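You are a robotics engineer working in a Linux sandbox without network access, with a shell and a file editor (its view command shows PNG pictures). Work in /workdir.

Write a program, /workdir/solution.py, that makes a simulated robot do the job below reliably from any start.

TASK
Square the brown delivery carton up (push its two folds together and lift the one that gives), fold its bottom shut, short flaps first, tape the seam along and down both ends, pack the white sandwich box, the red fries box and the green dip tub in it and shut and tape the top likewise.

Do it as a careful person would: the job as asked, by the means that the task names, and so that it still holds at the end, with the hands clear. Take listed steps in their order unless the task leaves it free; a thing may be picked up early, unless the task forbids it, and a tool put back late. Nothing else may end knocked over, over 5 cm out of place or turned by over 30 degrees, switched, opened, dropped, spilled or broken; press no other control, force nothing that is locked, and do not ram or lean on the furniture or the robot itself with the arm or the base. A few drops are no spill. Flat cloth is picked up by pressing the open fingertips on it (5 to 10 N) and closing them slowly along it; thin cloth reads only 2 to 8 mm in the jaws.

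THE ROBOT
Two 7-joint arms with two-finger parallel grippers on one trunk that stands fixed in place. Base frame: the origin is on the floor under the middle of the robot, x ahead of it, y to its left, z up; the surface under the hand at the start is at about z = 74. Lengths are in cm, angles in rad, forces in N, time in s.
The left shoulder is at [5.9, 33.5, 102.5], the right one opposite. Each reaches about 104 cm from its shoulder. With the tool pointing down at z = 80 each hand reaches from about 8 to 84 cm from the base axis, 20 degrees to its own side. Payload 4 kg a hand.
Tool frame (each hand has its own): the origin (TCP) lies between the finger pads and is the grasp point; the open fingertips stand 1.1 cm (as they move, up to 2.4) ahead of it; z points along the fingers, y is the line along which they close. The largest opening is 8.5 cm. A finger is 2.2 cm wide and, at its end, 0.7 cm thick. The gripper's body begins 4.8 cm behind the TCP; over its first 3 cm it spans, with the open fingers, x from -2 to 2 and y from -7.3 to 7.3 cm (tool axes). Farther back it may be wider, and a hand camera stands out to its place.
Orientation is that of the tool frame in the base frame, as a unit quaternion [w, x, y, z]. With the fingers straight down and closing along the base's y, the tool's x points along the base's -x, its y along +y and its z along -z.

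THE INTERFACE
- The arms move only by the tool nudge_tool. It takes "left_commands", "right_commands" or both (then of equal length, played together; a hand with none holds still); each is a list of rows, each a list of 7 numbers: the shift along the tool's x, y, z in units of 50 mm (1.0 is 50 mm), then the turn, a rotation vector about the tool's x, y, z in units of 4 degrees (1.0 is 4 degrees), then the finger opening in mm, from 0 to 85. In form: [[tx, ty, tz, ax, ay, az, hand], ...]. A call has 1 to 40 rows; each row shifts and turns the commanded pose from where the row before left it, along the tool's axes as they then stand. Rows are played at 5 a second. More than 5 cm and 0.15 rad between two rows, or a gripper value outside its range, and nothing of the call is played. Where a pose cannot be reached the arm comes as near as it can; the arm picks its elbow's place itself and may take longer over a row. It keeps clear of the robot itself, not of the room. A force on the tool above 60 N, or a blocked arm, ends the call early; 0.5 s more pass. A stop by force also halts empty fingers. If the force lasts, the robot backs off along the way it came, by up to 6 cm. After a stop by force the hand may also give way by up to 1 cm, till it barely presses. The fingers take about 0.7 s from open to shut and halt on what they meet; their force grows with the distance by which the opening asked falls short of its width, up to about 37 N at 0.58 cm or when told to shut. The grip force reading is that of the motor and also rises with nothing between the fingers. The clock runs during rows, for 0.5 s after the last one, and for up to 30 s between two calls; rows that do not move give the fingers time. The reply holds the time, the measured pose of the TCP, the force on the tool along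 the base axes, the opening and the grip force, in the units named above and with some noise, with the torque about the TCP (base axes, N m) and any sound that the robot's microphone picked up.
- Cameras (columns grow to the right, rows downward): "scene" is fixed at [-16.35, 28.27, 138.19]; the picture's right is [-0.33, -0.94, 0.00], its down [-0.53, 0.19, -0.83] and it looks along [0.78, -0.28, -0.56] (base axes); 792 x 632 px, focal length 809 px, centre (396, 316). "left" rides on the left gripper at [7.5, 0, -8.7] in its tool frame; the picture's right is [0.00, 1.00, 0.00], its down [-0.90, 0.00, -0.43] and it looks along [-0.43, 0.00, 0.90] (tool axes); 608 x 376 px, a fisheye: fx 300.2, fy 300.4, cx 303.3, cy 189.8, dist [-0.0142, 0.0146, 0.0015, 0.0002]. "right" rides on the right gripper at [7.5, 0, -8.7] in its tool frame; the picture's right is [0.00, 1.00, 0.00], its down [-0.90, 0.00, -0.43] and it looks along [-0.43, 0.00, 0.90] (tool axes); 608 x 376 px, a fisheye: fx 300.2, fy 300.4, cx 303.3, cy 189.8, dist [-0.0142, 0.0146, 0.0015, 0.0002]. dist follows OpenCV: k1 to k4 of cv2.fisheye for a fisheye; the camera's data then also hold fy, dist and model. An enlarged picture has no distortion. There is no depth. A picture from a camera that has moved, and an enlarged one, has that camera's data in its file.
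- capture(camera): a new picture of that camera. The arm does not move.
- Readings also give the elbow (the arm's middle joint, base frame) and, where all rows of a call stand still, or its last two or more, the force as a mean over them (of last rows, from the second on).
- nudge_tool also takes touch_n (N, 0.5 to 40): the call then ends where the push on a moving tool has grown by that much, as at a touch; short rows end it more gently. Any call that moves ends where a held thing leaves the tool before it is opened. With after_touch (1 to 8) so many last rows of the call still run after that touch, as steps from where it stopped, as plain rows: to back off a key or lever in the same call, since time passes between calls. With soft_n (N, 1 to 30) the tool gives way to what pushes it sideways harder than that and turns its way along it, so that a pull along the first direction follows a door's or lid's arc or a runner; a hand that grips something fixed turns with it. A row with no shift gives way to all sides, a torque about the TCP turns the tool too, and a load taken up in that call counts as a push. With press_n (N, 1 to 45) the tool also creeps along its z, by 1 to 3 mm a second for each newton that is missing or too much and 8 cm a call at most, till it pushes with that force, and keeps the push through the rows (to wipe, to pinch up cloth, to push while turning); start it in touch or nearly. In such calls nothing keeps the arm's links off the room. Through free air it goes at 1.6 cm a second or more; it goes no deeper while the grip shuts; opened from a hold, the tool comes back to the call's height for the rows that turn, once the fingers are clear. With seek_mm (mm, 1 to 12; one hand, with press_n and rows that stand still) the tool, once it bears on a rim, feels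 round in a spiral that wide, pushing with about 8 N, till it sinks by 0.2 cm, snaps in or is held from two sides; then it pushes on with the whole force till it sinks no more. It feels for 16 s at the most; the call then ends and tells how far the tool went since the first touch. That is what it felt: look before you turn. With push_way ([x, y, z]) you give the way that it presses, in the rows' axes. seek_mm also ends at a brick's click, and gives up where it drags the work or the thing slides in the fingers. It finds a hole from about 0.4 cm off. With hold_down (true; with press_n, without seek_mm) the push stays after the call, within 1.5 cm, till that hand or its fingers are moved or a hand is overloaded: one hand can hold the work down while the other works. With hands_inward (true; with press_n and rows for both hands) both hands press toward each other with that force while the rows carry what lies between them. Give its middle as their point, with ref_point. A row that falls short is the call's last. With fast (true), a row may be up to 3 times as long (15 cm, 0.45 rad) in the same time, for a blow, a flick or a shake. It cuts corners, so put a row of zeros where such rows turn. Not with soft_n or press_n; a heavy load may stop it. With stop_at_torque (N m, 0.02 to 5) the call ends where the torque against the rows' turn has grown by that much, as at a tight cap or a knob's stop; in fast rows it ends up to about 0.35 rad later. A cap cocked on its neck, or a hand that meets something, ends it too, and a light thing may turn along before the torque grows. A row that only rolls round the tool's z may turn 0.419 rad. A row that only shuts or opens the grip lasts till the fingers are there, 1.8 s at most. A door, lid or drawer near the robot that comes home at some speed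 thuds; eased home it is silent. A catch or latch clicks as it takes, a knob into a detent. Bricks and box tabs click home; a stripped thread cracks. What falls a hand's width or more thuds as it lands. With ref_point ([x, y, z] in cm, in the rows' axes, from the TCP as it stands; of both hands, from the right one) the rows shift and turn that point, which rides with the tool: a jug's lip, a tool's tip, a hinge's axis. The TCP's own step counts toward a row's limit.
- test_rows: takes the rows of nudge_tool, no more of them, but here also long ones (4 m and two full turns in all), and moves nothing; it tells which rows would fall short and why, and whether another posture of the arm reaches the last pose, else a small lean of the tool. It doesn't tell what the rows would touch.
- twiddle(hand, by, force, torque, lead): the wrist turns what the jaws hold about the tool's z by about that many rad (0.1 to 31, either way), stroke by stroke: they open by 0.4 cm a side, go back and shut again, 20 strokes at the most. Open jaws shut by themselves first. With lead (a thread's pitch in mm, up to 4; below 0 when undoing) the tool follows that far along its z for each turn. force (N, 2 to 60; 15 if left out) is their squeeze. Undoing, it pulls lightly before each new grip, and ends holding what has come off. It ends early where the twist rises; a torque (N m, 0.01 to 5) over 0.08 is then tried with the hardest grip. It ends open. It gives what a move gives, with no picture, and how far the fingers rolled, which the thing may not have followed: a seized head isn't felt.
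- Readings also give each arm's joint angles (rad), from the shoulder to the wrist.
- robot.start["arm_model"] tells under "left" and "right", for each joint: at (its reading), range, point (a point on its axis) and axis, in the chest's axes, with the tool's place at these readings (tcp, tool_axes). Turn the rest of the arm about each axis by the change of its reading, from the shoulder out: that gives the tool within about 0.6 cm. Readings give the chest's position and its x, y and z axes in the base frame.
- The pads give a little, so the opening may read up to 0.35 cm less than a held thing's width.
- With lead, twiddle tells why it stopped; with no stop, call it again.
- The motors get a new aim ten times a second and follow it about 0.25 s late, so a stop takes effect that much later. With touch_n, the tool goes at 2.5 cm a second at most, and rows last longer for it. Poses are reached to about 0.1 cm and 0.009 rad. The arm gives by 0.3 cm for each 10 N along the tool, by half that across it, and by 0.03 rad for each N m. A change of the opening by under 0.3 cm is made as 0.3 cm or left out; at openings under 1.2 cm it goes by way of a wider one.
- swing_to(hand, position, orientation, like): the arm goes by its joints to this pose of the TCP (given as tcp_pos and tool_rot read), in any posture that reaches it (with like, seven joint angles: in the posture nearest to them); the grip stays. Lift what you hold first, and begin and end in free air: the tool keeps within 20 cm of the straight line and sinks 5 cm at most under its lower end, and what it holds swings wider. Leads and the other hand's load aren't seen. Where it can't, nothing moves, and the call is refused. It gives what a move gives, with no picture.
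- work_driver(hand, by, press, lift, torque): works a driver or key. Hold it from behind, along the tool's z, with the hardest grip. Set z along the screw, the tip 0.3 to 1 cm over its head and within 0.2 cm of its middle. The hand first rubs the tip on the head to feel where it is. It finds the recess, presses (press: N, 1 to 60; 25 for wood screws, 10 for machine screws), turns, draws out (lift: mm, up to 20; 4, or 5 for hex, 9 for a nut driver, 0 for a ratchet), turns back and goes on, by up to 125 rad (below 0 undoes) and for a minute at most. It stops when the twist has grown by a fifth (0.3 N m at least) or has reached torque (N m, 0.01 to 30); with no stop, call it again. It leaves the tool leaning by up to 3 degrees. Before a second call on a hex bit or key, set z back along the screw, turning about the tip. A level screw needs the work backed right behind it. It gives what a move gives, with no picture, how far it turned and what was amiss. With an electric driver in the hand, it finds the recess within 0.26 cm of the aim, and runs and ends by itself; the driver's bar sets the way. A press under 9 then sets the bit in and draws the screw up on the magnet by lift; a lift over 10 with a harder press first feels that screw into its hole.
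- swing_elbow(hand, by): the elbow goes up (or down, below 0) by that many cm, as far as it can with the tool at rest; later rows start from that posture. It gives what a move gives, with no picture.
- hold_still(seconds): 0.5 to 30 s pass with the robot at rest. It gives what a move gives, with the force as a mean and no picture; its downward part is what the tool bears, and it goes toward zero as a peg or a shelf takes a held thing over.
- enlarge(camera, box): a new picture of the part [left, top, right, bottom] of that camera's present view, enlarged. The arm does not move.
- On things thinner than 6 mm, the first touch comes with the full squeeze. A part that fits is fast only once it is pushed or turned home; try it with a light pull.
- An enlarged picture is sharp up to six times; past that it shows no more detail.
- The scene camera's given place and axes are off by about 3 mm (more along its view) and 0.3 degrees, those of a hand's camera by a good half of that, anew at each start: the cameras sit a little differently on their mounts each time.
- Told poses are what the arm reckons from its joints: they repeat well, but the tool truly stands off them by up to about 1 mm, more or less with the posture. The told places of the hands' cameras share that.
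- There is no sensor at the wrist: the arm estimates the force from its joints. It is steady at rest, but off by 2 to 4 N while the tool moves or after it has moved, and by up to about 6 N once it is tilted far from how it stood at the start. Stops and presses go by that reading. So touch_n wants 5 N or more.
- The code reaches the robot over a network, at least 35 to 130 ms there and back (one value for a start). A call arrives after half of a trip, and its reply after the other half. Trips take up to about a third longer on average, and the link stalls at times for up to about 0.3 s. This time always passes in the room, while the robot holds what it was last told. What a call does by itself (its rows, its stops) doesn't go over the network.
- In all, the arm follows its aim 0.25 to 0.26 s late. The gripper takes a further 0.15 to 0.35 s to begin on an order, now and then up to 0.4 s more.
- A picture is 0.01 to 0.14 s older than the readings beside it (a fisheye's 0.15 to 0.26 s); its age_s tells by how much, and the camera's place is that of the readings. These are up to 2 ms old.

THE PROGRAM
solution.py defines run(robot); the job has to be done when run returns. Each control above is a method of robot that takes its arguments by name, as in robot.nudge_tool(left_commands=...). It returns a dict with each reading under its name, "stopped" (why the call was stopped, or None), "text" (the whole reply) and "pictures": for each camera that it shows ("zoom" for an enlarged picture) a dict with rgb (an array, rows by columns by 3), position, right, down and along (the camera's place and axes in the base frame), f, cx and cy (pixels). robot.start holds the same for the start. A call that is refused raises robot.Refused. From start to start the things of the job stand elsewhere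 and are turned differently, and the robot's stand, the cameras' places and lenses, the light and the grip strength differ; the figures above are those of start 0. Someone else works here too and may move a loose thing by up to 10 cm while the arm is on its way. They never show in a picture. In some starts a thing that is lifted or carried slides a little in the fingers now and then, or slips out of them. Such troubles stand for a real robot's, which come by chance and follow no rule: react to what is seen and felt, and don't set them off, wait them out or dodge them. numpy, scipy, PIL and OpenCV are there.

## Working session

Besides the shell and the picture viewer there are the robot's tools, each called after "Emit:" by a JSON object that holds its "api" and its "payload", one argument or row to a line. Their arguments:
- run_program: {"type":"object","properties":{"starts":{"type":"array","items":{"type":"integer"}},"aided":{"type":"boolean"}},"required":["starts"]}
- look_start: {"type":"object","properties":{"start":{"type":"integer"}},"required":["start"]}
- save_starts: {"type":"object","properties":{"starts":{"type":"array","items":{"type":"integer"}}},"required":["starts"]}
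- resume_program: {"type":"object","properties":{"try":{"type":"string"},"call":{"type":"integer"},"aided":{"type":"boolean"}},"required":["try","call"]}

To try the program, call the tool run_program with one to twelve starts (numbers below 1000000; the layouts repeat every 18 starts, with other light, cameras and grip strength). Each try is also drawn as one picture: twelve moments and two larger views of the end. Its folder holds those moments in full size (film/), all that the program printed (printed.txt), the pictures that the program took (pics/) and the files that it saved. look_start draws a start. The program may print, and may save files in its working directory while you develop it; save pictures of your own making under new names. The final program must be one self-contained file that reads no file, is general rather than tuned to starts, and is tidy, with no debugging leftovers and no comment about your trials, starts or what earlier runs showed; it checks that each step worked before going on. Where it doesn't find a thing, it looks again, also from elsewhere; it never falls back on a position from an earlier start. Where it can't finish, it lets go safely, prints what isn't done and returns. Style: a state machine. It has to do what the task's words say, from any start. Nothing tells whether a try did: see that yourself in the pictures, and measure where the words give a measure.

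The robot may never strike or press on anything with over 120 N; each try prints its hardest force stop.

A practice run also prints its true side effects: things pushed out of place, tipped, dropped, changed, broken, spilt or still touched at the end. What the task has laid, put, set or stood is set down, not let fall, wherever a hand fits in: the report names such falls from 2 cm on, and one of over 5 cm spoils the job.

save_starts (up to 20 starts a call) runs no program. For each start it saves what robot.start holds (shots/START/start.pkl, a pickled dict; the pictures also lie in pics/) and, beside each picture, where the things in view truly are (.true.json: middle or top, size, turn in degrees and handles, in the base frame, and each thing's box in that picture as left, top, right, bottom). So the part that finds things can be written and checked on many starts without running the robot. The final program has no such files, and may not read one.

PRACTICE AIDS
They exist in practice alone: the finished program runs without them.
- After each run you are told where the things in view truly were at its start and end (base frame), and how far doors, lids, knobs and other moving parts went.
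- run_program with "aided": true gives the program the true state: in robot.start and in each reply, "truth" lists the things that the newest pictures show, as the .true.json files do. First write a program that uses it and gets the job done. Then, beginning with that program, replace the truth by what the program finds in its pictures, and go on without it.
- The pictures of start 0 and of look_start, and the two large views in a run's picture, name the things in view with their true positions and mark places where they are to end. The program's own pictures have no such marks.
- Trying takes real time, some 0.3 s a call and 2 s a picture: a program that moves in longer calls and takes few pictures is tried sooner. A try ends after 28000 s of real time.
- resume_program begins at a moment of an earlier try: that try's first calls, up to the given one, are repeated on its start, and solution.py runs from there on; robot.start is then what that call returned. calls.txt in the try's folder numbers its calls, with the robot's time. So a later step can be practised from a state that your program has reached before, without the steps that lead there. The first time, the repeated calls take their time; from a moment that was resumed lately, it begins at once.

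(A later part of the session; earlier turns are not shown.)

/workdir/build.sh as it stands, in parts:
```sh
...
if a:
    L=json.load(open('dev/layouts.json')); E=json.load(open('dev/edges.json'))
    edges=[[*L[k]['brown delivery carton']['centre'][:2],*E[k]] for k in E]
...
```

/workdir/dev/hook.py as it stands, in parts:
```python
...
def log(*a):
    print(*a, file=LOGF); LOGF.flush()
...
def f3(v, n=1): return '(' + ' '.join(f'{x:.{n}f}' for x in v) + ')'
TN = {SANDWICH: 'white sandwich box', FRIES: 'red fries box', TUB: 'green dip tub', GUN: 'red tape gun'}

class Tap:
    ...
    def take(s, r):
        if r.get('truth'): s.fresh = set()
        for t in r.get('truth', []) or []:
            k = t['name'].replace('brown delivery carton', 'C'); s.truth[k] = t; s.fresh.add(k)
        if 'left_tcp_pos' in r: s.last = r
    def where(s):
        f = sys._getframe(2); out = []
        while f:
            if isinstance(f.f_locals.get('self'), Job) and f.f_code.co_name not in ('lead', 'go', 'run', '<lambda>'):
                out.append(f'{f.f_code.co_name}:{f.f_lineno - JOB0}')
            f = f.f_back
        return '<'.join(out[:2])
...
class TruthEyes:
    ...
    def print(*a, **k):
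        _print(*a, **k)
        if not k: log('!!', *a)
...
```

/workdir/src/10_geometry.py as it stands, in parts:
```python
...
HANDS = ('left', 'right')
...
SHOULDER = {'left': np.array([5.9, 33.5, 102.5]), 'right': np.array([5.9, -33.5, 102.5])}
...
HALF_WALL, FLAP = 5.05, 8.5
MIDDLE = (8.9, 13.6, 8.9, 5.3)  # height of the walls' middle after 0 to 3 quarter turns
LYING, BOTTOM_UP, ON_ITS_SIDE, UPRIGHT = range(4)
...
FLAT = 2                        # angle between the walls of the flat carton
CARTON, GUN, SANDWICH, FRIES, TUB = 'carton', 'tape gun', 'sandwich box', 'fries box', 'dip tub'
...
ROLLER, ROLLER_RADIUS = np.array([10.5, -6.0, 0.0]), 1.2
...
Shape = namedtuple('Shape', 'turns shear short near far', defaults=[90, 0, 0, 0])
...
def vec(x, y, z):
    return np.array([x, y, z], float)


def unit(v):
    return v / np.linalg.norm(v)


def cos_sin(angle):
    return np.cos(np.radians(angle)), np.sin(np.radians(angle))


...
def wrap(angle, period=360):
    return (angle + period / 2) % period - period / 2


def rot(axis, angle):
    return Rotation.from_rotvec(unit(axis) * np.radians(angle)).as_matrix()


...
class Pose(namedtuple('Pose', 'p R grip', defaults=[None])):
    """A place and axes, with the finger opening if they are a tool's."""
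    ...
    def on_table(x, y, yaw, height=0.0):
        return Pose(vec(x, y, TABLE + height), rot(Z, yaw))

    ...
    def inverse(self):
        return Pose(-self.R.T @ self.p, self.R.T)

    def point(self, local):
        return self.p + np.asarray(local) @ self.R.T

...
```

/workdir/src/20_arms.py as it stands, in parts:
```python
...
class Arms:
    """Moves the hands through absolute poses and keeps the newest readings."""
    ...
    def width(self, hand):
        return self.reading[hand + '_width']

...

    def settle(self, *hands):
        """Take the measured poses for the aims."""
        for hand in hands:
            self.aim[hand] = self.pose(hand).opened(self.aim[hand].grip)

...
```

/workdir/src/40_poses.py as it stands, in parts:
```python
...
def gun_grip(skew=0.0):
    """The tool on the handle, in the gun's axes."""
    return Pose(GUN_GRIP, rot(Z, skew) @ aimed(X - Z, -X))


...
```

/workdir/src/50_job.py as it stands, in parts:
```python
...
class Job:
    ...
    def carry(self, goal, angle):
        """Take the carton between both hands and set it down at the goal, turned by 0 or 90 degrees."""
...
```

View /workdir/tmp/m.png

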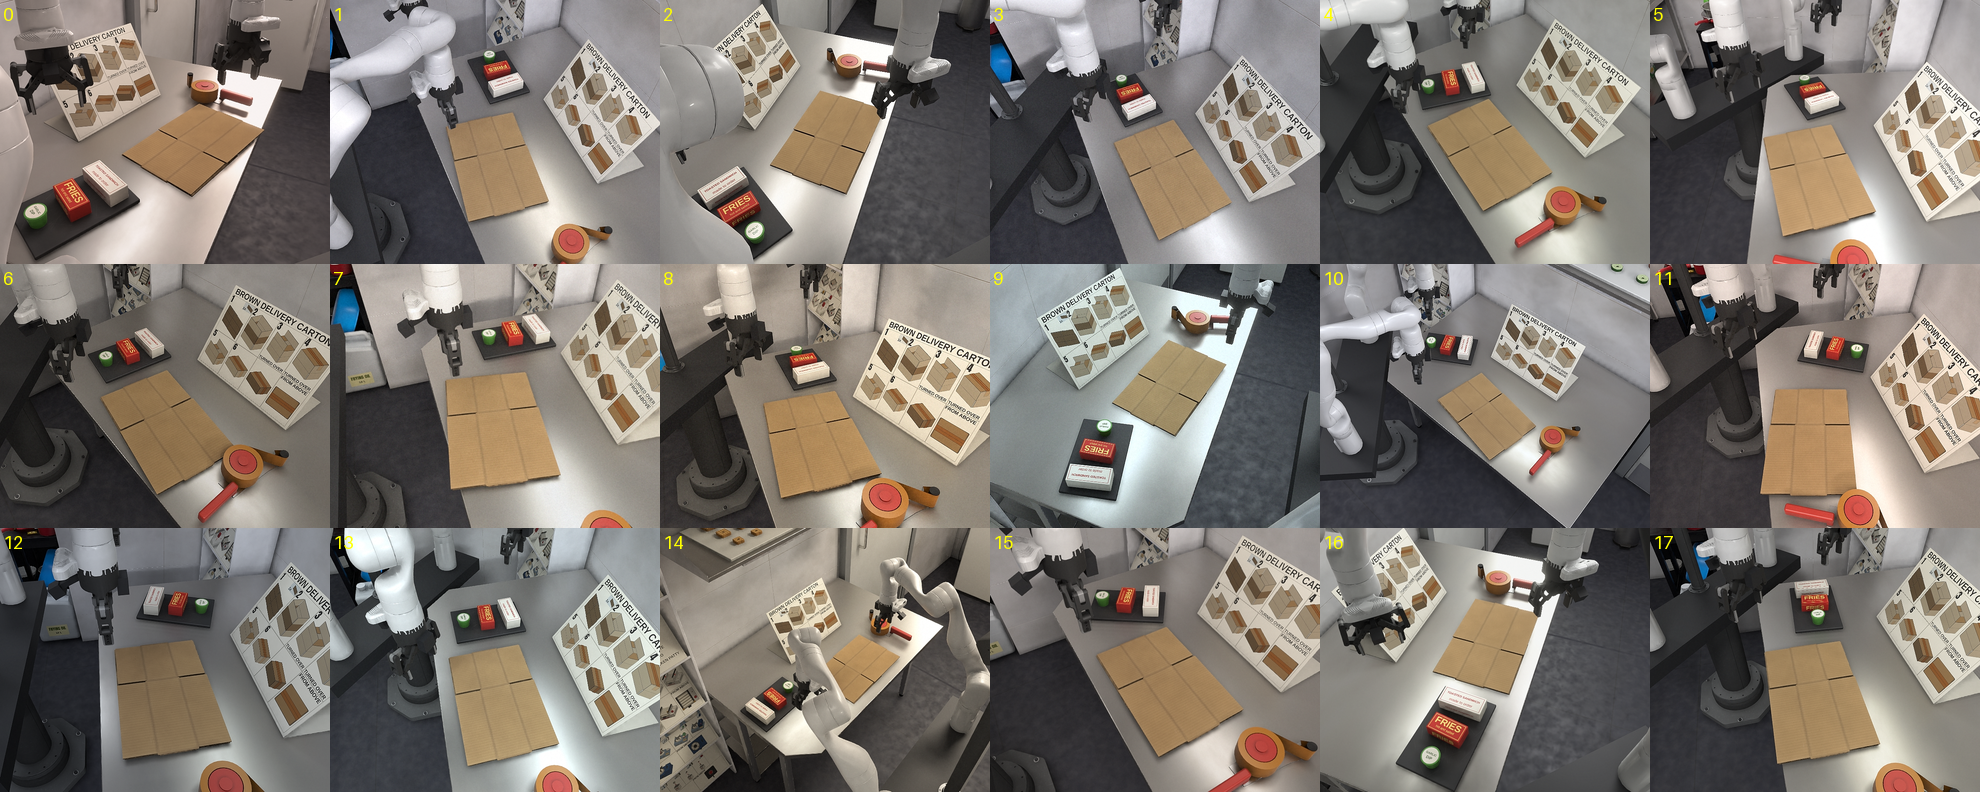

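View /workdir/tmp/m2.png

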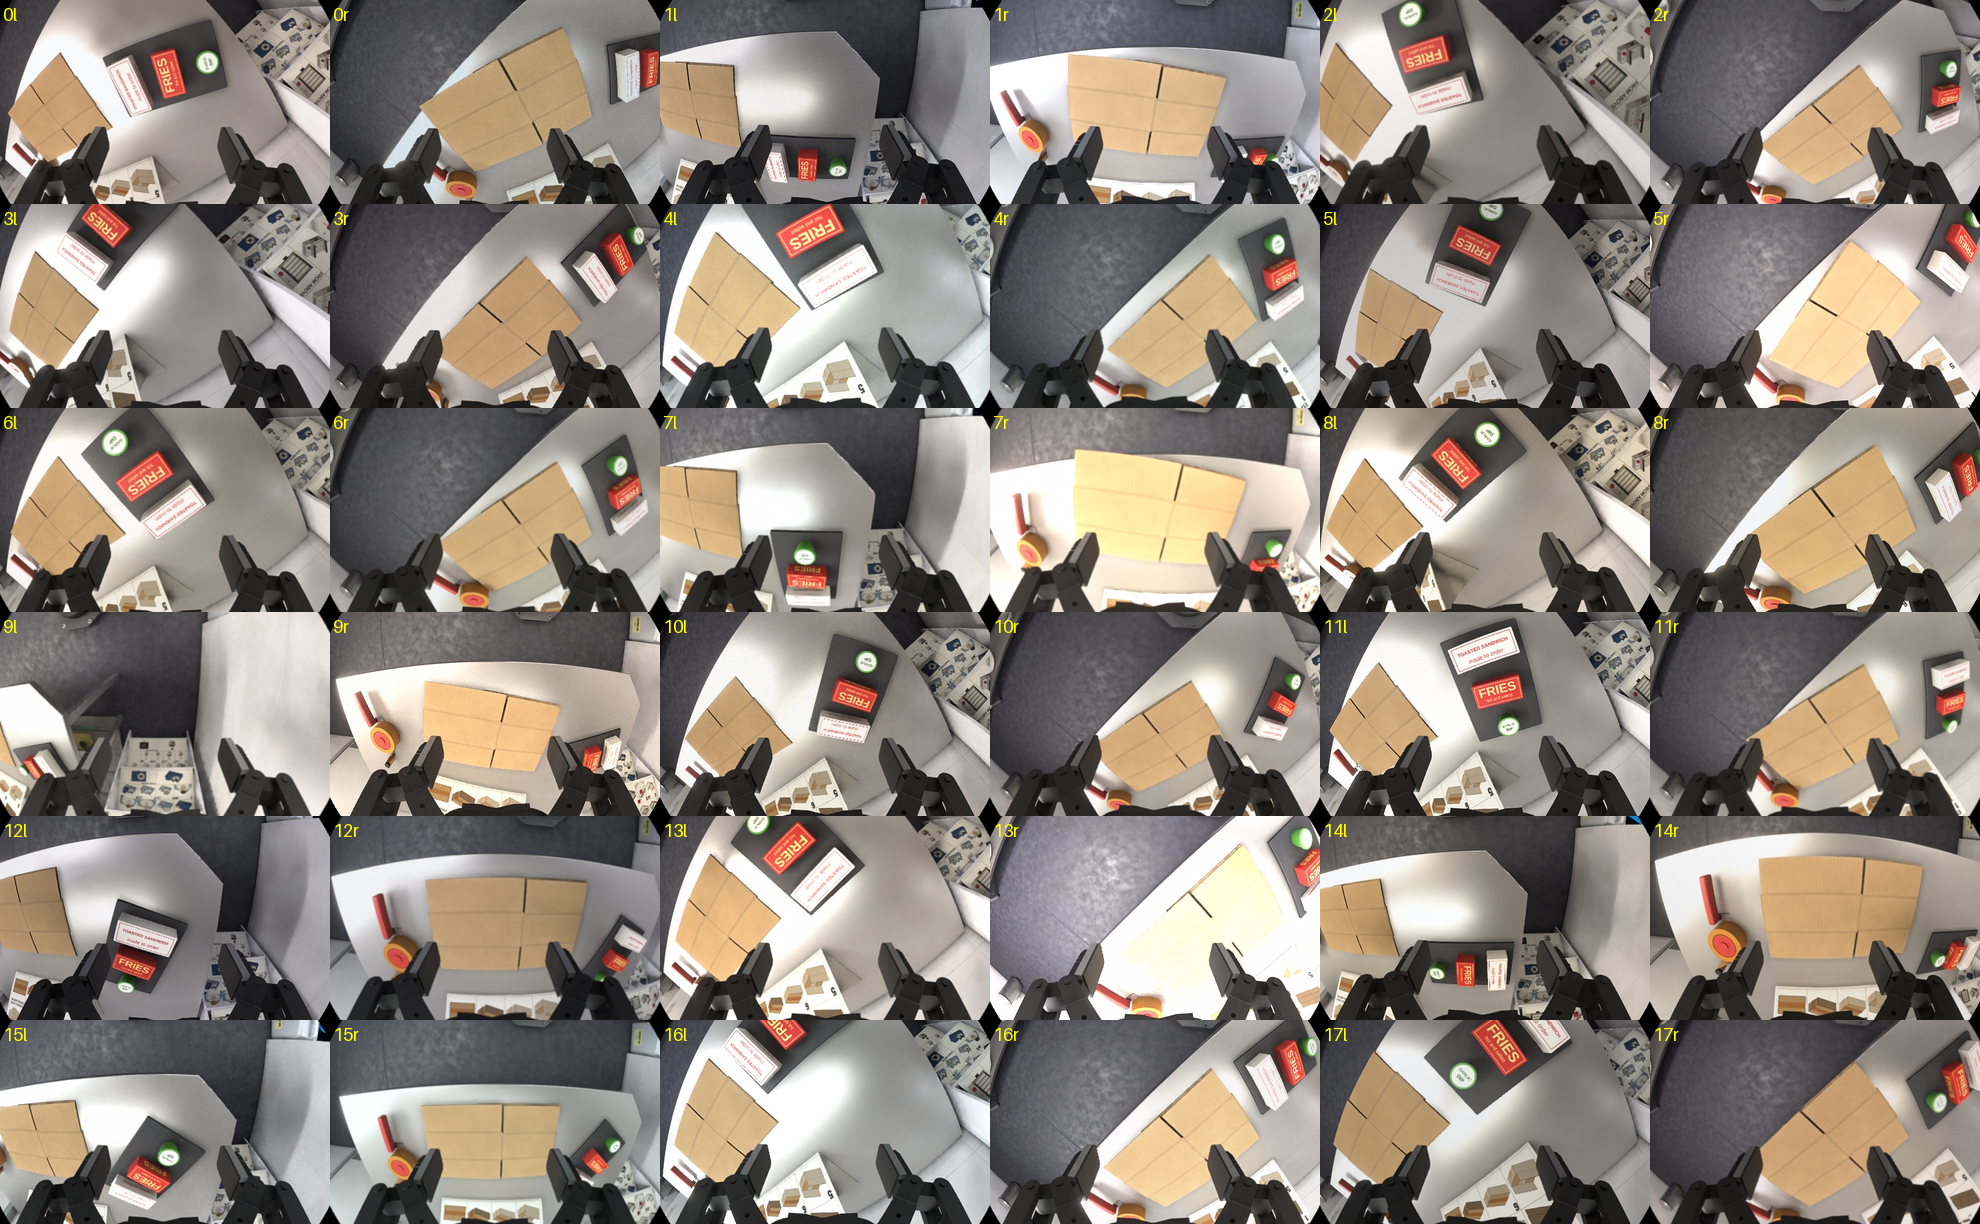

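```bash
cd /workdir && python3 - <<'E'
import pickle,numpy as np
from PIL import Image
def g(s,c,box,k):
    im=Image.fromarray(pickle.load(open(f'shots/{s}/start.pkl','rb'))['pictures'][c]['rgb']).crop(box); return im.resize((int(im.width*k),int(im.height*k)),Image.LANCZOS)
W=Image.new('RGB',(1800,900))
W.paste(g(4,'scene',(450,420,720,620),2.2),(0,0)); W.paste(g(6,'scene',(450,420,720,620),2.2),(600,0)); W.paste(g(0,'scene',(430,150,630,290),3),(1200,0))
W.paste(g(11,'left',(190,0,460,260),1.7),(0,450)); W.paste(g(17,'left',(170,0,470,200),2),(480,450)); W.paste(g(13,'right',(400,0,608,220),2),(1100,450))
W.save('tmp/m.png')
E
ls runs; ls runs/01[5-8]*/pics | tr '\n' ' '
```

```text
002_start4
003_start4
004_start4
005_start12
005_start14
006_start14
007_start12
008_start12
008_start5
009_start12
009_start14
010_start12
011_start12
012_start12
013_start12
014_start12
015_start12
016_start12
017_start12
018_start12
019_start12
020_start12
021_start12
022_start12
runs/015_start12/pics: 115_scene.json 115_scene.png 116_scene.json 116_scene.png 133_scene.json 133_scene.png  runs/016_start12/pics: 116_scene.json 116_scene.png 117_scene.json 117_scene.png 134_scene.json 134_scene.png 138_zoom.json 138_zoom.png 139_left.json 139_left.png  runs/017_start12/pics: 135_scene.json 135_scene.png 136_scene.json 136_scene.png  runs/018_start12/pics: 116_scene.json 116_scene.png 117_scene.json 117_scene.png 123_zoom.json 123_zoom.png 135_zoom.json 135_zoom.png 136_right.json 136_right.png 
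```

View /workdir/tmp/m.png

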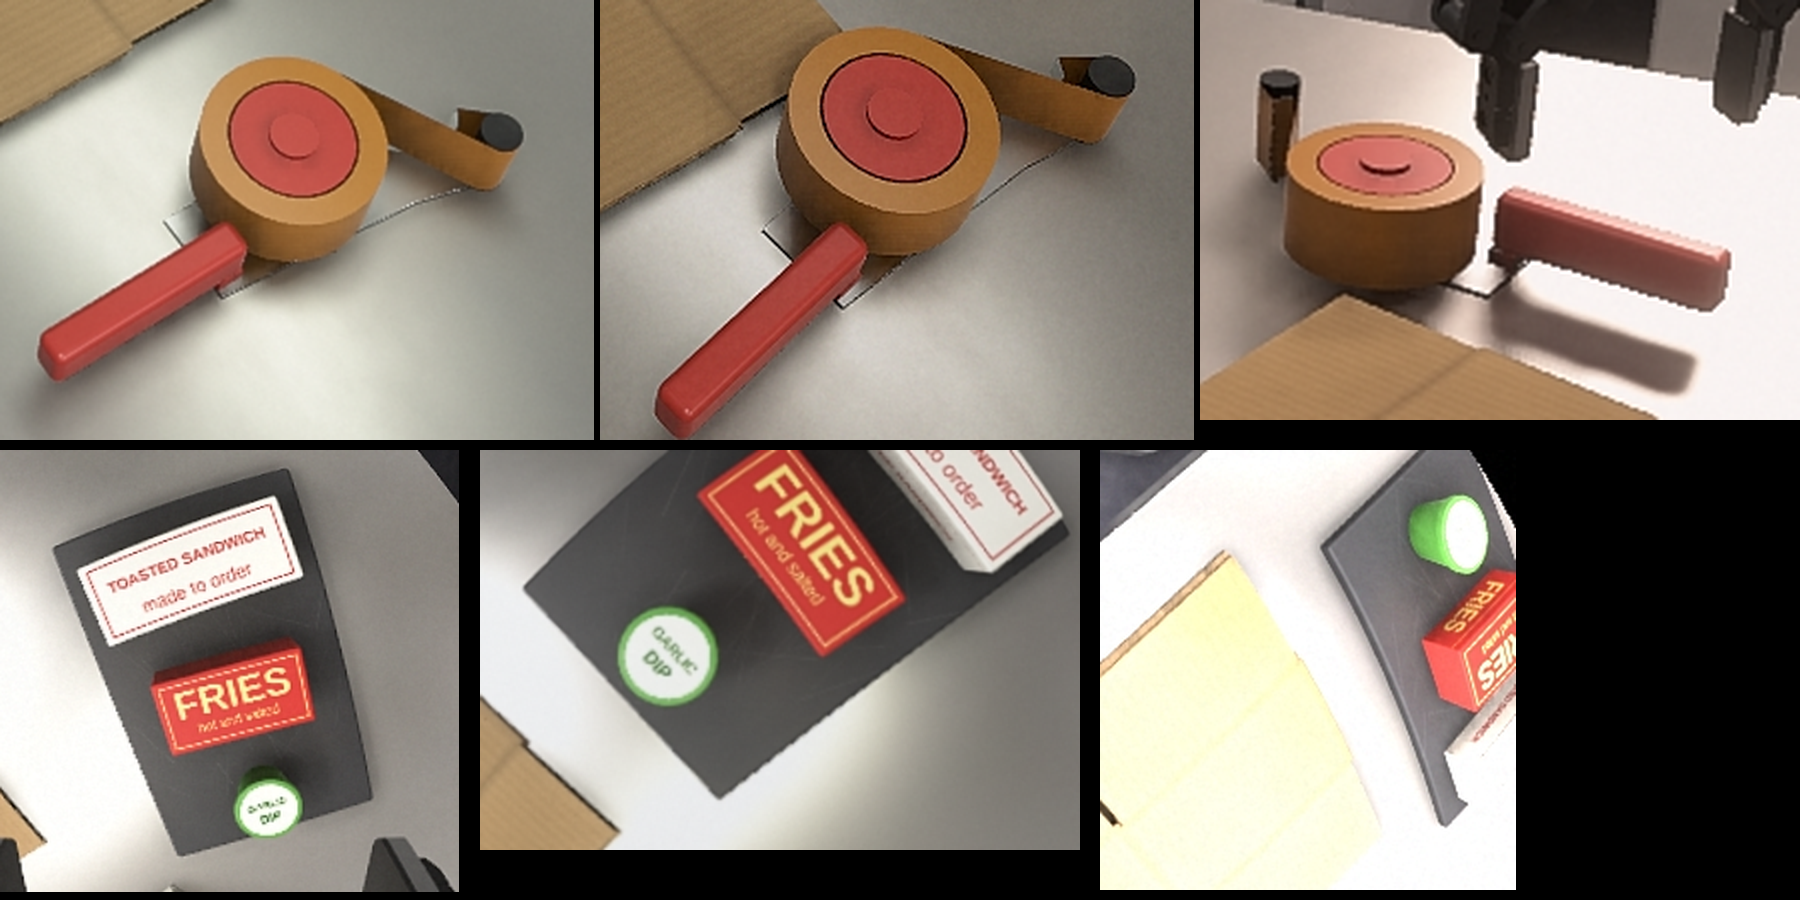

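```bash
cd /workdir && cat > src/30_eyes.py <<'E'
# ------------------------------------------------------------------------------ models of the things
# A model maps a colour to the convex solids that show it; a solid is an array of points on its edges.

def prism(outline, depth, cuts=3):
    """The solid that a polygon sweeps along a vector."""
    ring = np.concatenate([np.linspace(a, b, cuts, endpoint=False) for a, b in zip(outline, np.roll(outline, -1, 0))])
    return np.concatenate([ring, ring + depth])


def block(length, width, low, high, middle=(0, 0)):
    corners = [vec(middle[0] + i * length / 2, middle[1] + j * width / 2, low) for i, j in ((1, 1), (-1, 1), (-1, -1), (1, -1))]
    return prism(np.array(corners), (high - low) * Z)


def drum(*rims):
    """A round solid from pairs of radius and height."""
    return np.array([vec(r * c, r * s, z) for r, z in rims for c, s in map(cos_sin, range(0, 360, 15))])


def carton_model(shape):
    c, s = cos_sin(shape.shear)
    top = vec(17 * c, 0, 0.4 + 17 * s)
    folds = [vec(-12.2, 0, -8.7), vec(12.2, 0, -8.7), vec(12.2, 0, -8.7) + top, vec(-12.2, 0, -8.7) + top]
    near, far = (shape.near, shape.far) if shape.turns == BOTTOM_UP else (shape.far, shape.near)
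    upper = (near, shape.short, far, shape.short)
    ends = {-1: upper if shape.turns <= BOTTOM_UP else (90,) * 4, 1: upper if shape.turns == UPRIGHT else (0,) * 4}
    panels = []
    for index, (a, b) in enumerate(zip(folds, folds[1:] + folds[:1])):
        along = unit(b - a)
        inward = np.cross(along, Y)
        rim = HALF_WALL * Y
        panels.append(prism(np.array([a - rim, b - rim, b + rim, a + rim]) - 0.2 * inward, 0.4 * inward, 6))
        for end, angles in ends.items():
            c, s = cos_sin(angles[index])
            reach, normal = FLAP * (c * end * Y + s * inward), c * inward - s * end * Y
            p, q = a + end * rim + 0.5 * along, b + end * rim - 0.5 * along
            panels.append(prism(np.array([p, q, q + reach, p + reach]) - 0.2 * normal, 0.4 * normal, 6))
    stance = Pose(MIDDLE[shape.turns] * Z, rot(X, -90 * shape.turns))
    return {'brown': [stance.point(panel) for panel in panels]}


MODELS = {GUN: {'red': [block(13, 2.2, -1.4, 1.4, (-12.5, -2.8)), drum((3.6, 2.5))], 'warm': [drum((5.4, -2.4), (5.4, 2.4))]},
          SANDWICH: {'print': [block(12.6, 4.7, 4.3, 4.3)]},
          FRIES: {'red': [block(10.5, 5.4, 0, 4.0)]},
          TUB: {'green': [drum((2.1, 0), (2.6, 3.4), (2.6, 3.8))]}}


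# ------------------------------------------------------------------------------------------ seeing

def filled(mask, closing=3):
    """The convex hulls of a mask's patches."""
    mask = cv2.morphologyEx(mask.astype(np.uint8), cv2.MORPH_CLOSE, np.ones((closing, closing), np.uint8))
    for outline in cv2.findContours(mask, cv2.RETR_EXTERNAL, cv2.CHAIN_APPROX_SIMPLE)[0]:
        cv2.fillConvexPoly(mask, cv2.convexHull(outline), 1)
    return mask > 0


def colour_masks(rgb):
    """Which pixels show each of the things' colours, once the camera's colour cast is taken out."""
    image = cv2.GaussianBlur(rgb.astype(np.float32), (0, 0), 0.8)
    high, low = image.max(2), image.min(2)
    grey = (high - low < 0.24 * high) & (high > 70) & (high < 245)
    cast = np.median(image[grey] / image[grey].mean(1, keepdims=True), 0) if grey.sum() > 2000 else np.ones(3)
    burnt = np.clip((image - 240) / 12, 0, 1).max(2, keepdims=True)
    r, g, b = np.moveaxis(np.log((image + 6) / (cast + burnt * (1 - cast))), 2, 0)
    redness, yellowness = r - g, g - b
    brown = (yellowness > np.where(g > np.log(252), 0.07, 0.17)) & (redness > -0.04) & (redness < 1.1 * yellowness + 0.05)
    red = (redness > 0.3) & (redness > 2 * yellowness)
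    green = (redness < -0.15) & (yellowness > 0.12)
    ground = cv2.morphologyEx(redness, cv2.MORPH_OPEN, np.ones((7, 7), np.uint8))
    paper = cv2.dilate(low, np.ones((7, 7), np.uint8)) > 0.55 * np.percentile(low, 90)
    inked = (redness - ground > 0.07) & (np.abs(ground) < 0.12) & (yellowness < 0.5 * redness + 0.03) & paper
    inked &= cv2.dilate(cv2.erode((red | brown).astype(np.uint8), np.ones((5, 5), np.uint8)), np.ones((11, 11), np.uint8)) == 0
    return {'brown': brown, 'warm': brown | red, 'red': filled(red), 'green': filled(green), 'print': filled(inked, 5)}


class View:
    """A picture without lens distortion, and for each colour a map: 1 seen, -1 not there, 0 hidden."""

    def __init__(self, picture, arms):
        axes = np.column_stack([picture['right'], picture['down'], picture['along']])
        self.camera = Pose(np.array(picture['position'], float), axes)
        self.rgb, self.f = np.ascontiguousarray(picture['rgb']), picture['f']
        self.centre, self.weight = np.array([picture['cx'], picture['cy']]) - 0.5, 0.4
        masks = {colour: mask.astype(np.float32) * 2 - 1 for colour, mask in colour_masks(self.rgb).items()}
        if picture.get('model') == 'fisheye':
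            lens = np.array([[self.f, 0, self.centre[0]], [0, picture['fy'], self.centre[1]], [0, 0, 1]])
            self.f, self.centre, self.weight = 260, np.array([400.0, 240.0]), 1.0
            plain = np.array([[260, 0, 400], [0, 260, 240], [0, 0, 1.0]])
            maps = cv2.fisheye.initUndistortRectifyMap(lens, np.array(picture['dist'], float), np.eye(3), plain, (800, 480), cv2.CV_32FC1)
            self.rgb = cv2.remap(self.rgb, *maps, cv2.INTER_LINEAR)
            masks = {colour: cv2.remap(mask, *maps, cv2.INTER_LINEAR) for colour, mask in masks.items()}
        self.size = self.rgb.shape[:2]
        self.robot = self._balls(arms.balls())
        held = self._balls(arms.held_balls())
        self.maps = {colour: np.where(held | self.robot & (mask < 0), 0, mask) for colour, mask in masks.items()}

    def project(self, points):
        """Pixels and depths."""
        local = self.camera.local(points)
        return self.centre + self.f * local[..., :2] / np.maximum(local[..., 2:], 0.1), local[..., 2]

    def sample(self, image, points):
        pixels = self.project(points)[0].astype(np.float32)
        return cv2.remap(image, pixels.reshape(-1, *pixels.shape[-2:]), None, cv2.INTER_LINEAR).reshape(pixels.shape[:-1])

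    def outline(self, solids, pose):
        mask = np.zeros(self.size, np.uint8)
        for solid in solids:
            pixels, depth = self.project(pose.point(solid))
            if np.count_nonzero(depth > 1.5) > 2:
                cv2.fillConvexPoly(mask, cv2.convexHull((16 * pixels[depth > 1.5]).astype(np.int32)), 1, shift=4)
        return mask

    def score(self, model, pose):
        return self.weight * sum(cv2.sumElems(cv2.copyTo(self.maps[colour], self.outline(solids, pose)))[0]
                                 for colour, solids in model.items())

    def _balls(self, balls):
        mask = np.zeros(self.size, np.uint8)
        shell = np.array([unit(vec(*p)) for p in product((-1, 0, 1), repeat=3) if any(p)])
        for centre, radius in balls:
            mask |= self.outline([1.08 * radius * shell], Pose(centre, np.eye(3)))
        return mask > 0


def refine(views, model, pose, step=2.0, finest=0.06):
    """Slide and turn a model on the table till it covers the most of its colours."""
    def score(trial):
        return sum(view.score(model, trial) for view in views)

    radius = max(np.hypot(solid[:, 0], solid[:, 1]).max() for solids in model.values() for solid in solids)
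    moves = sorted((m for m in product((-1, 0, 1), repeat=3) if 0 < np.abs(m).sum() < 3), key=lambda m: np.abs(m).sum())
    best = score(pose)
    for _ in range(200):
        for x, y, turn in moves:
            trial = pose @ Pose(vec(x, y, 0) * step, rot(Z, 80 * turn * step / radius))
            value = score(trial)
            if value > best:
                best, pose = value, trial
                break
        else:
            step /= 2
            if step < finest:
                break
    return pose, best


def agreement(views, model, pose):
    """Share of the model's outline that has its colours, share of the rim round it that has not, pixels seen."""
    totals = np.zeros(4)
    for view, (colour, solids) in product(views, model.items()):
        inner, evidence = view.outline(solids, pose), view.maps[colour]
        rim = cv2.dilate(inner, np.ones((17, 17), np.uint8)) > cv2.dilate(inner, np.ones((7, 7), np.uint8))
        totals += view.weight * np.array([np.count_nonzero(sign * evidence[part] > 0.5) for part in (inner > 0, rim) for sign in (1, -1)])
    return totals[0] / (totals[0] + totals[1] + 1), totals[3] / (totals[2] + totals[3] + 1), totals[0]


def search(views, model, middle, radius, yaws, spacing, keep=3):
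    """The best few places on a grid round the middle, judged by points inside the model."""
    span = np.arange(-radius, radius + 0.01, spacing)
    places = middle + np.array([vec(x, y, 0) for x, y in product(span, span)])
    rng = np.random.default_rng(0)
    points = {}
    for colour, solids in model.items():
        count = 36 // len(solids) + 1
        points[colour] = np.concatenate([0.85 * s[rng.permutation(max(count, len(s)))[:count] % len(s)] + 0.15 * s.mean(0) for s in solids])
    scores = np.array([sum(view.sample(view.maps[colour], places[:, None] + inner @ rot(Z, yaw).T).sum(1)
                           for view in views for colour, inner in points.items()) for yaw in yaws])
    found = []
    for _ in range(keep):
        turn, index = np.unravel_index(scores.argmax(), scores.shape)
        found.append(Pose(places[index], rot(Z, yaws[turn])))
        scores[:, np.linalg.norm(places - places[index], axis=1) < 5] = -np.inf
    return found


def locate(views, model, starts, step=1.0):
    """The best fit from any of the starting places, or None if the pictures do not bear it out."""
    pose = max((refine(views, model, start, step, step / 3) for start in starts), key=lambda fit: fit[1])[0]
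    pose = refine(views, model, pose, 0.4)[0]
    inner, rim, pixels = agreement(views, model, pose)
    return pose if inner > 0.75 and rim > 0.5 and pixels > 150 else None
E
python3 - <<'E'
p='/workdir/src/20_arms.py'; s=open(p).read()
s=s.replace('''    def settle(self''','''    def balls(self):
        """Centres and radii of balls that cover both arms."""
        balls = []
        for hand in HANDS:
            tool, elbow, half = self.pose(hand), np.array(self.reading[hand + '_elbow']), self.width(hand) / 2
            links = [(SHOULDER[hand], elbow, 6.5), (elbow, tool.wrist, 6.0), (tool.wrist, tool.point(-12 * Z), 5.0)]
            parts = [(vec(-3, 0, -10), vec(8, 0, -10), 3.0), (vec(5.5, -3, -16), vec(5.5, 3, -16), 3.2)]
            for side in (-1, 1):
                pad, knuckle = vec(0, side * (half + 0.6), -2), vec(0, side * (4.2 + 0.35 * half), -6)
                parts += [(pad + 3.4 * Z, pad, 1.5), (pad - Z, knuckle, 2.2), (knuckle, -9 * Z, 2.6), (pad - Z, -8 * Z, 2.0)]
            for a, b, radius in links + [(tool.point(a), tool.point(b), radius) for a, b, radius in parts]:
                balls += [(centre, radius) for centre in np.linspace(a, b, 2 + int(1.3 * np.linalg.norm(b - a) / radius))]
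        return balls

    def held_balls(self):
        """The same for what the hands carry."""
        balls = []
        for hand, thing in self.carrying.items():
            if thing == GUN:
                gun = self.pose(hand) @ gun_grip().inverse()
                balls += [(gun.point(vec(x, -2.8, 0)), 2.5) for x in range(-18, -5, 2)]
                balls += [(gun.p, 7.0), (gun.point(vec(6, -3, 0)), 4.5), (gun.point(ROLLER), 4.0)]
        return balls

    def settle(self''')
open(p,'w').write(s)
E
cat > dev/v0.py <<'E'
import pickle,json,time,sys,glob
from PIL import Image
np.set_printoptions(precision=2,suppress=True,linewidth=200)
L=json.load(open('dev/layouts.json'))
TN = {SANDWICH: 'white sandwich box', FRIES: 'red fries box', TUB: 'green dip tub', GUN: 'red tape gun', CARTON:'brown delivery carton'}
class R: pass
def arms_of(reading,carrying=None):
    r=R(); r.start=reading; a=Arms(r)
    if carrying: a.carrying=carrying
    return a
def overlay(v,colour,items=(),raw=False):
    im=v.rgb.copy()
    if not raw:
        m=v.maps[colour]; im[m>.5]=(im[m>.5]*.5+np.array([255,0,255])*.5).astype(np.uint8); z=np.abs(m)<.01; im[z]=(im[z]*.6+np.array([0,0,255])*.4).astype(np.uint8)
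    for model,pose,col in items:
        for solids in model.values():
            cv2.drawContours(im,cv2.findContours(v.outline(solids,pose),cv2.RETR_LIST,cv2.CHAIN_APPROX_NONE)[0],-1,col,1)
    return im
def sheet(ims,cols,w,name='tmp/m.png',labels=None):
    h=int(w*.66); W=np.zeros((h*((len(ims)+cols-1)//cols),w*cols,3),np.uint8)
    for k,im in enumerate(ims):
        s=min(w/im.shape[1],h/im.shape[0]); im=cv2.resize(im,None,fx=s,fy=s,interpolation=cv2.INTER_AREA)[:h,:w]
        if labels: cv2.putText(im,str(labels[k]),(3,16),0,.55,(255,255,0),1)
        W[h*(k//cols):h*(k//cols)+im.shape[0],w*(k%cols):w*(k%cols)+im.shape[1]]=im
    Image.fromarray(W).save(name)
def start_views(s):
    st=pickle.load(open(f'shots/{s}/start.pkl','rb')); a=arms_of(st)
    return [View(st['pictures'][c],a) for c in ('scene','left','right')]
E
cat > vt.sh <<'E'
#!/bin/bash
cd /workdir; n=$1; shift; cat src/10_geometry.py src/20_arms.py src/3*.py src/40_poses.py dev/v0.py dev/$n.py > tmp/t_$n.py; python3 tmp/t_$n.py "$@"
E
chmod +x vt.sh; cat > dev/v1.py <<'E'
ims=[];lab=[];guns={}
for s in map(int,sys.argv[1:] or range(18)):
    t0=time.time(); vs=start_views(s); o=f'{s:2d}'; items=[]
    for name,model,h,yaws,sp in ((CARTON,carton_model(Shape(0,FLAT)),0,np.arange(-150,10,10),2.5),(GUN,MODELS[GUN],3,np.arange(-60,110,10),1.2),(SANDWICH,MODELS[SANDWICH],1.2,np.arange(0,180,20),1.2),(FRIES,MODELS[FRIES],1.2,np.arange(0,180,20),1.2),(TUB,MODELS[TUB],1.2,[0],1.2)):
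        st=search(vs,model,vec(65,-10,74+h),66,yaws,sp)
        pose=max((refine(vs,model,x,1,.3) for x in st),key=lambda f:f[1])[0]; pose=refine(vs,model,pose,.4)[0]
        ag=agreement(vs,model,pose); items.append((model,pose,(0,255,0)))
        t=L[str(s)].get(TN[name])
        if name==GUN: o+=f' |gun {pose.p[:2].round(1)} {pose.yaw:.0f}'; guns[s]=[*pose.p[:2],pose.yaw]
        elif t: e=Pose.on_table(*t['centre'][:2],t['yaw']).local(pose.p); o+=f" |{name[0]} {e[0]:.1f} {e[1]:.1f} {wrap(pose.yaw-t['yaw'],180):.0f}"
        o+=f' ({ag[0]:.2f} {ag[1]:.2f} {ag[2]:.0f})'
    print(o,f'{time.time()-t0:.0f}s',flush=True)
    ims+=[overlay(v,'print',items) for v in vs]
sheet(ims[:9],3,660)
E
./vt.sh v1 0 13 14
```

```text
 0 |c 0.2 0.3 -0 (0.98 0.93 85905) |gun [48.7 29.7] -24 (0.68 0.75 15066) |s -52.5 21.0 -5 (0.90 0.94 9) |f -0.2 -0.3 3 (0.97 0.94 11632) |d 0.0 -0.4 -87 (1.00 0.89 2318) 7s
13 |c 0.1 0.2 -0 (0.96 1.00 92919) |gun [ 95.1 -36.6] 39 (0.93 0.89 8915) |s 23.9 -102.4 43 (0.00 0.00 0) |f 0.0 0.1 -1 (0.98 1.00 11069) |d 0.1 0.1 36 (1.00 1.00 6311) 7s
14 |c -0.1 0.1 0 (0.98 1.00 82965) |gun [ 71.2 -62.8] -2 (0.96 0.94 9757) |s -83.4 -95.6 -2 (0.00 0.00 0) |f -0.0 0.0 4 (0.99 1.00 6501) |d -0.0 -0.2 -25 (0.93 1.00 2178) 6s
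```

View /workdir/tmp/m.png

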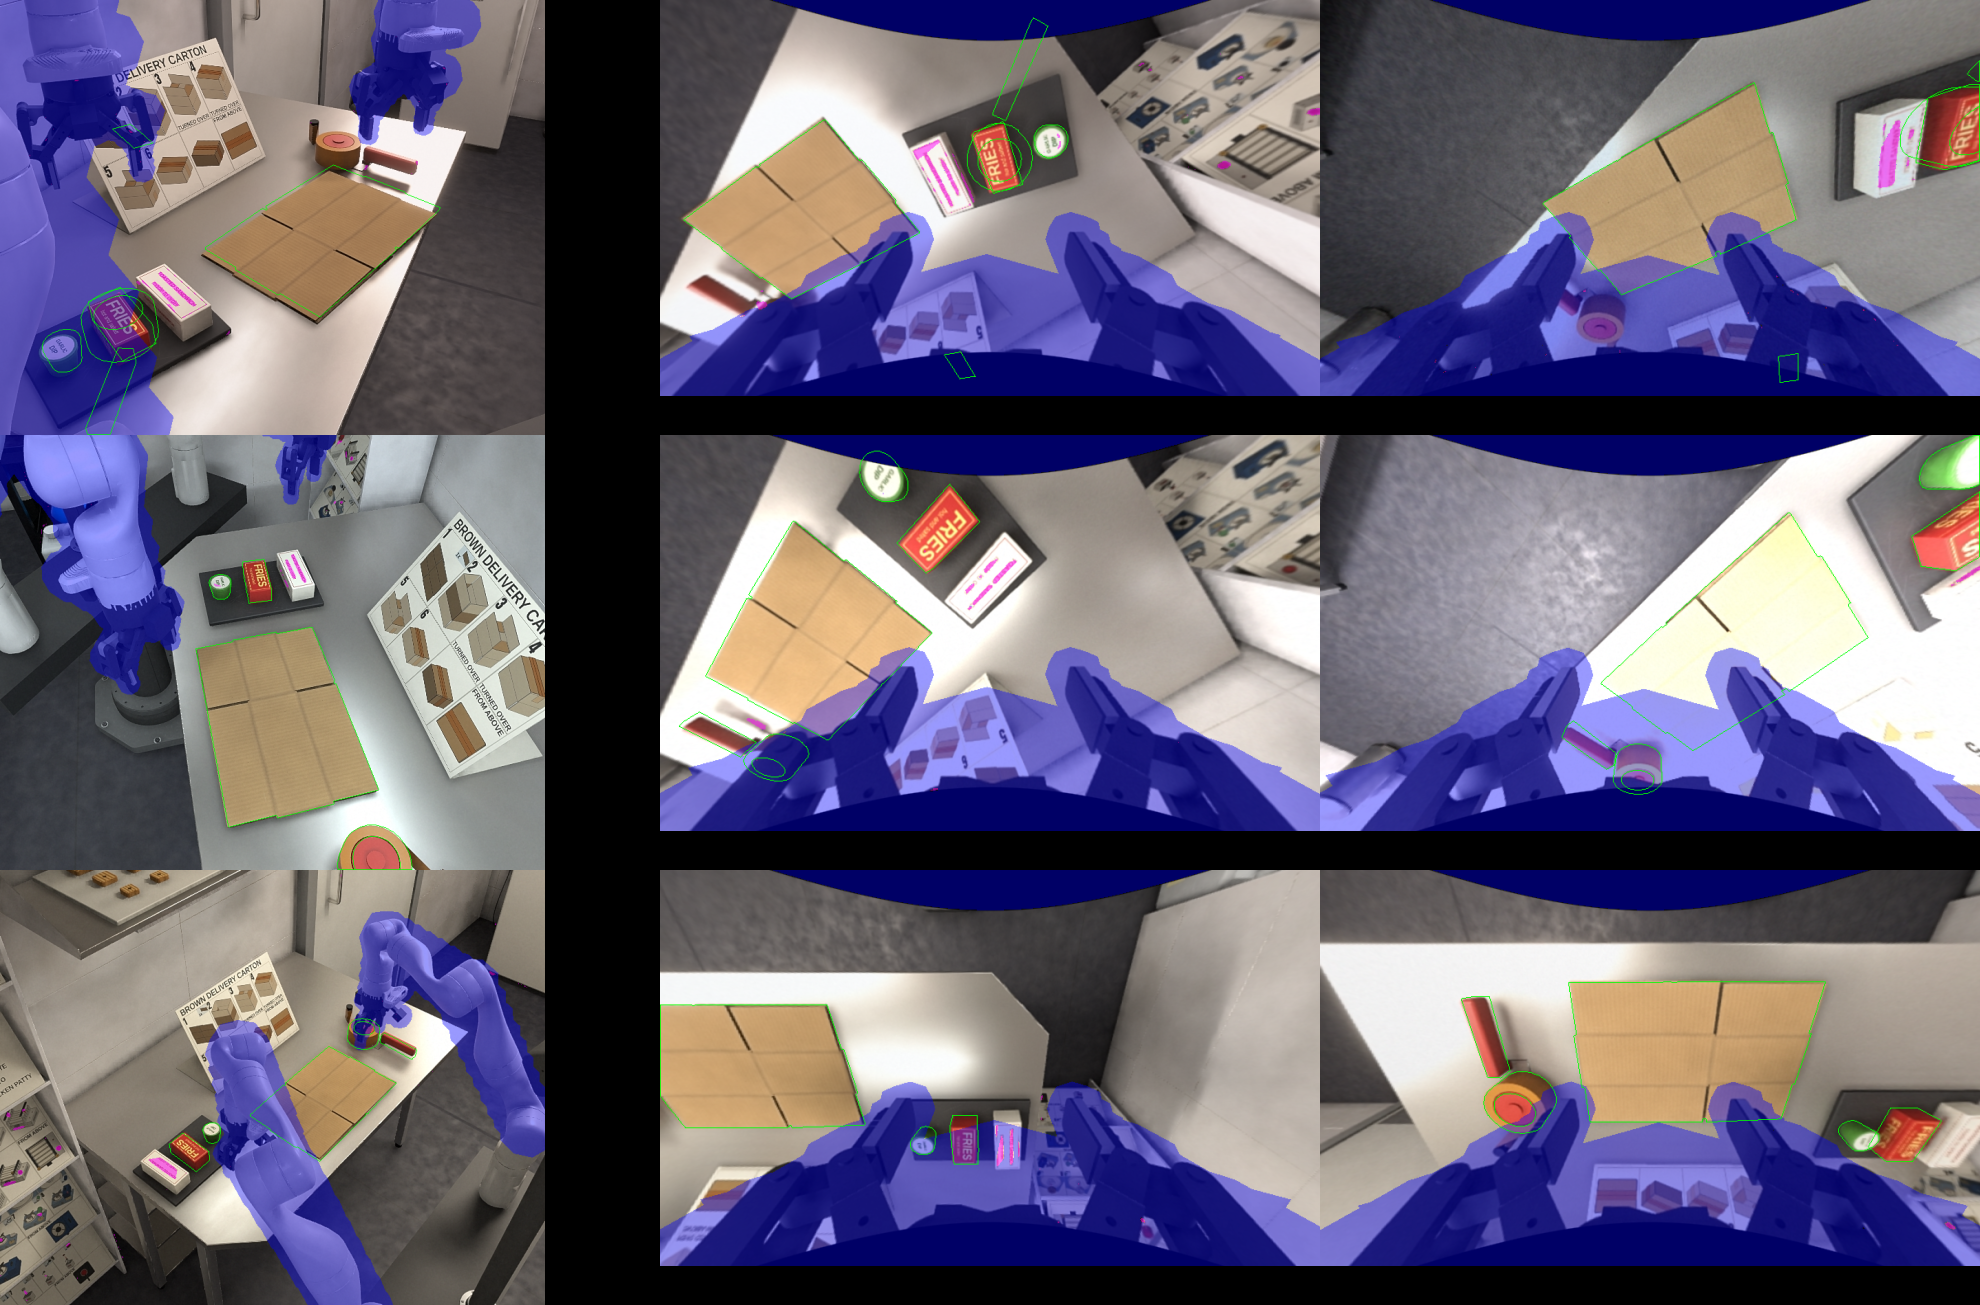

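```bash
cd /workdir && cat > dev/v2.py <<'E'
ims=[]
for s,k in ((11,1),(17,1),(13,1),(0,0),(0,2),(14,0),(14,1),(7,2),(5,1),(9,0),(2,1),(10,0)):
    v=start_views(s)[k]; t=L[str(s)][TN[SANDWICH]]; P=Pose.on_table(*t['centre'][:2],t['yaw'],5.5)
    x,y=np.meshgrid(np.arange(-8,8,.05),np.arange(4,-4,-.05)); pts=P.point(np.stack([x,y,0*x],-1))
    px=v.project(pts)[0].astype(np.float32); im=cv2.remap(v.rgb,px,None,cv2.INTER_LINEAR)
    image=np.log(cv2.GaussianBlur(v.rgb.astype(np.float32),(0,0),.7)+6)
    bh=cv2.morphologyEx(image,cv2.MORPH_BLACKHAT,np.ones((9,9),np.uint8))
    ink=np.clip((bh[...,1]*.5+bh[...,2]*.5-bh[...,0]*1.2)*2500,0,255).astype(np.uint8)
    k2=cv2.remap(ink,px,None,cv2.INTER_LINEAR)
    for c in range(0,320,20): im[:4,c]=(0,0,255)
    for c in range(0,160,20): im[c,:4]=(0,0,255)
    ims.append(np.vstack([im,np.dstack([k2]*3)]))
Image.fromarray(np.vstack([np.hstack(ims[:6]),np.hstack(ims[6:])])).save('tmp/m.png')
E
./vt.sh v2
```

```text
(no output)
```

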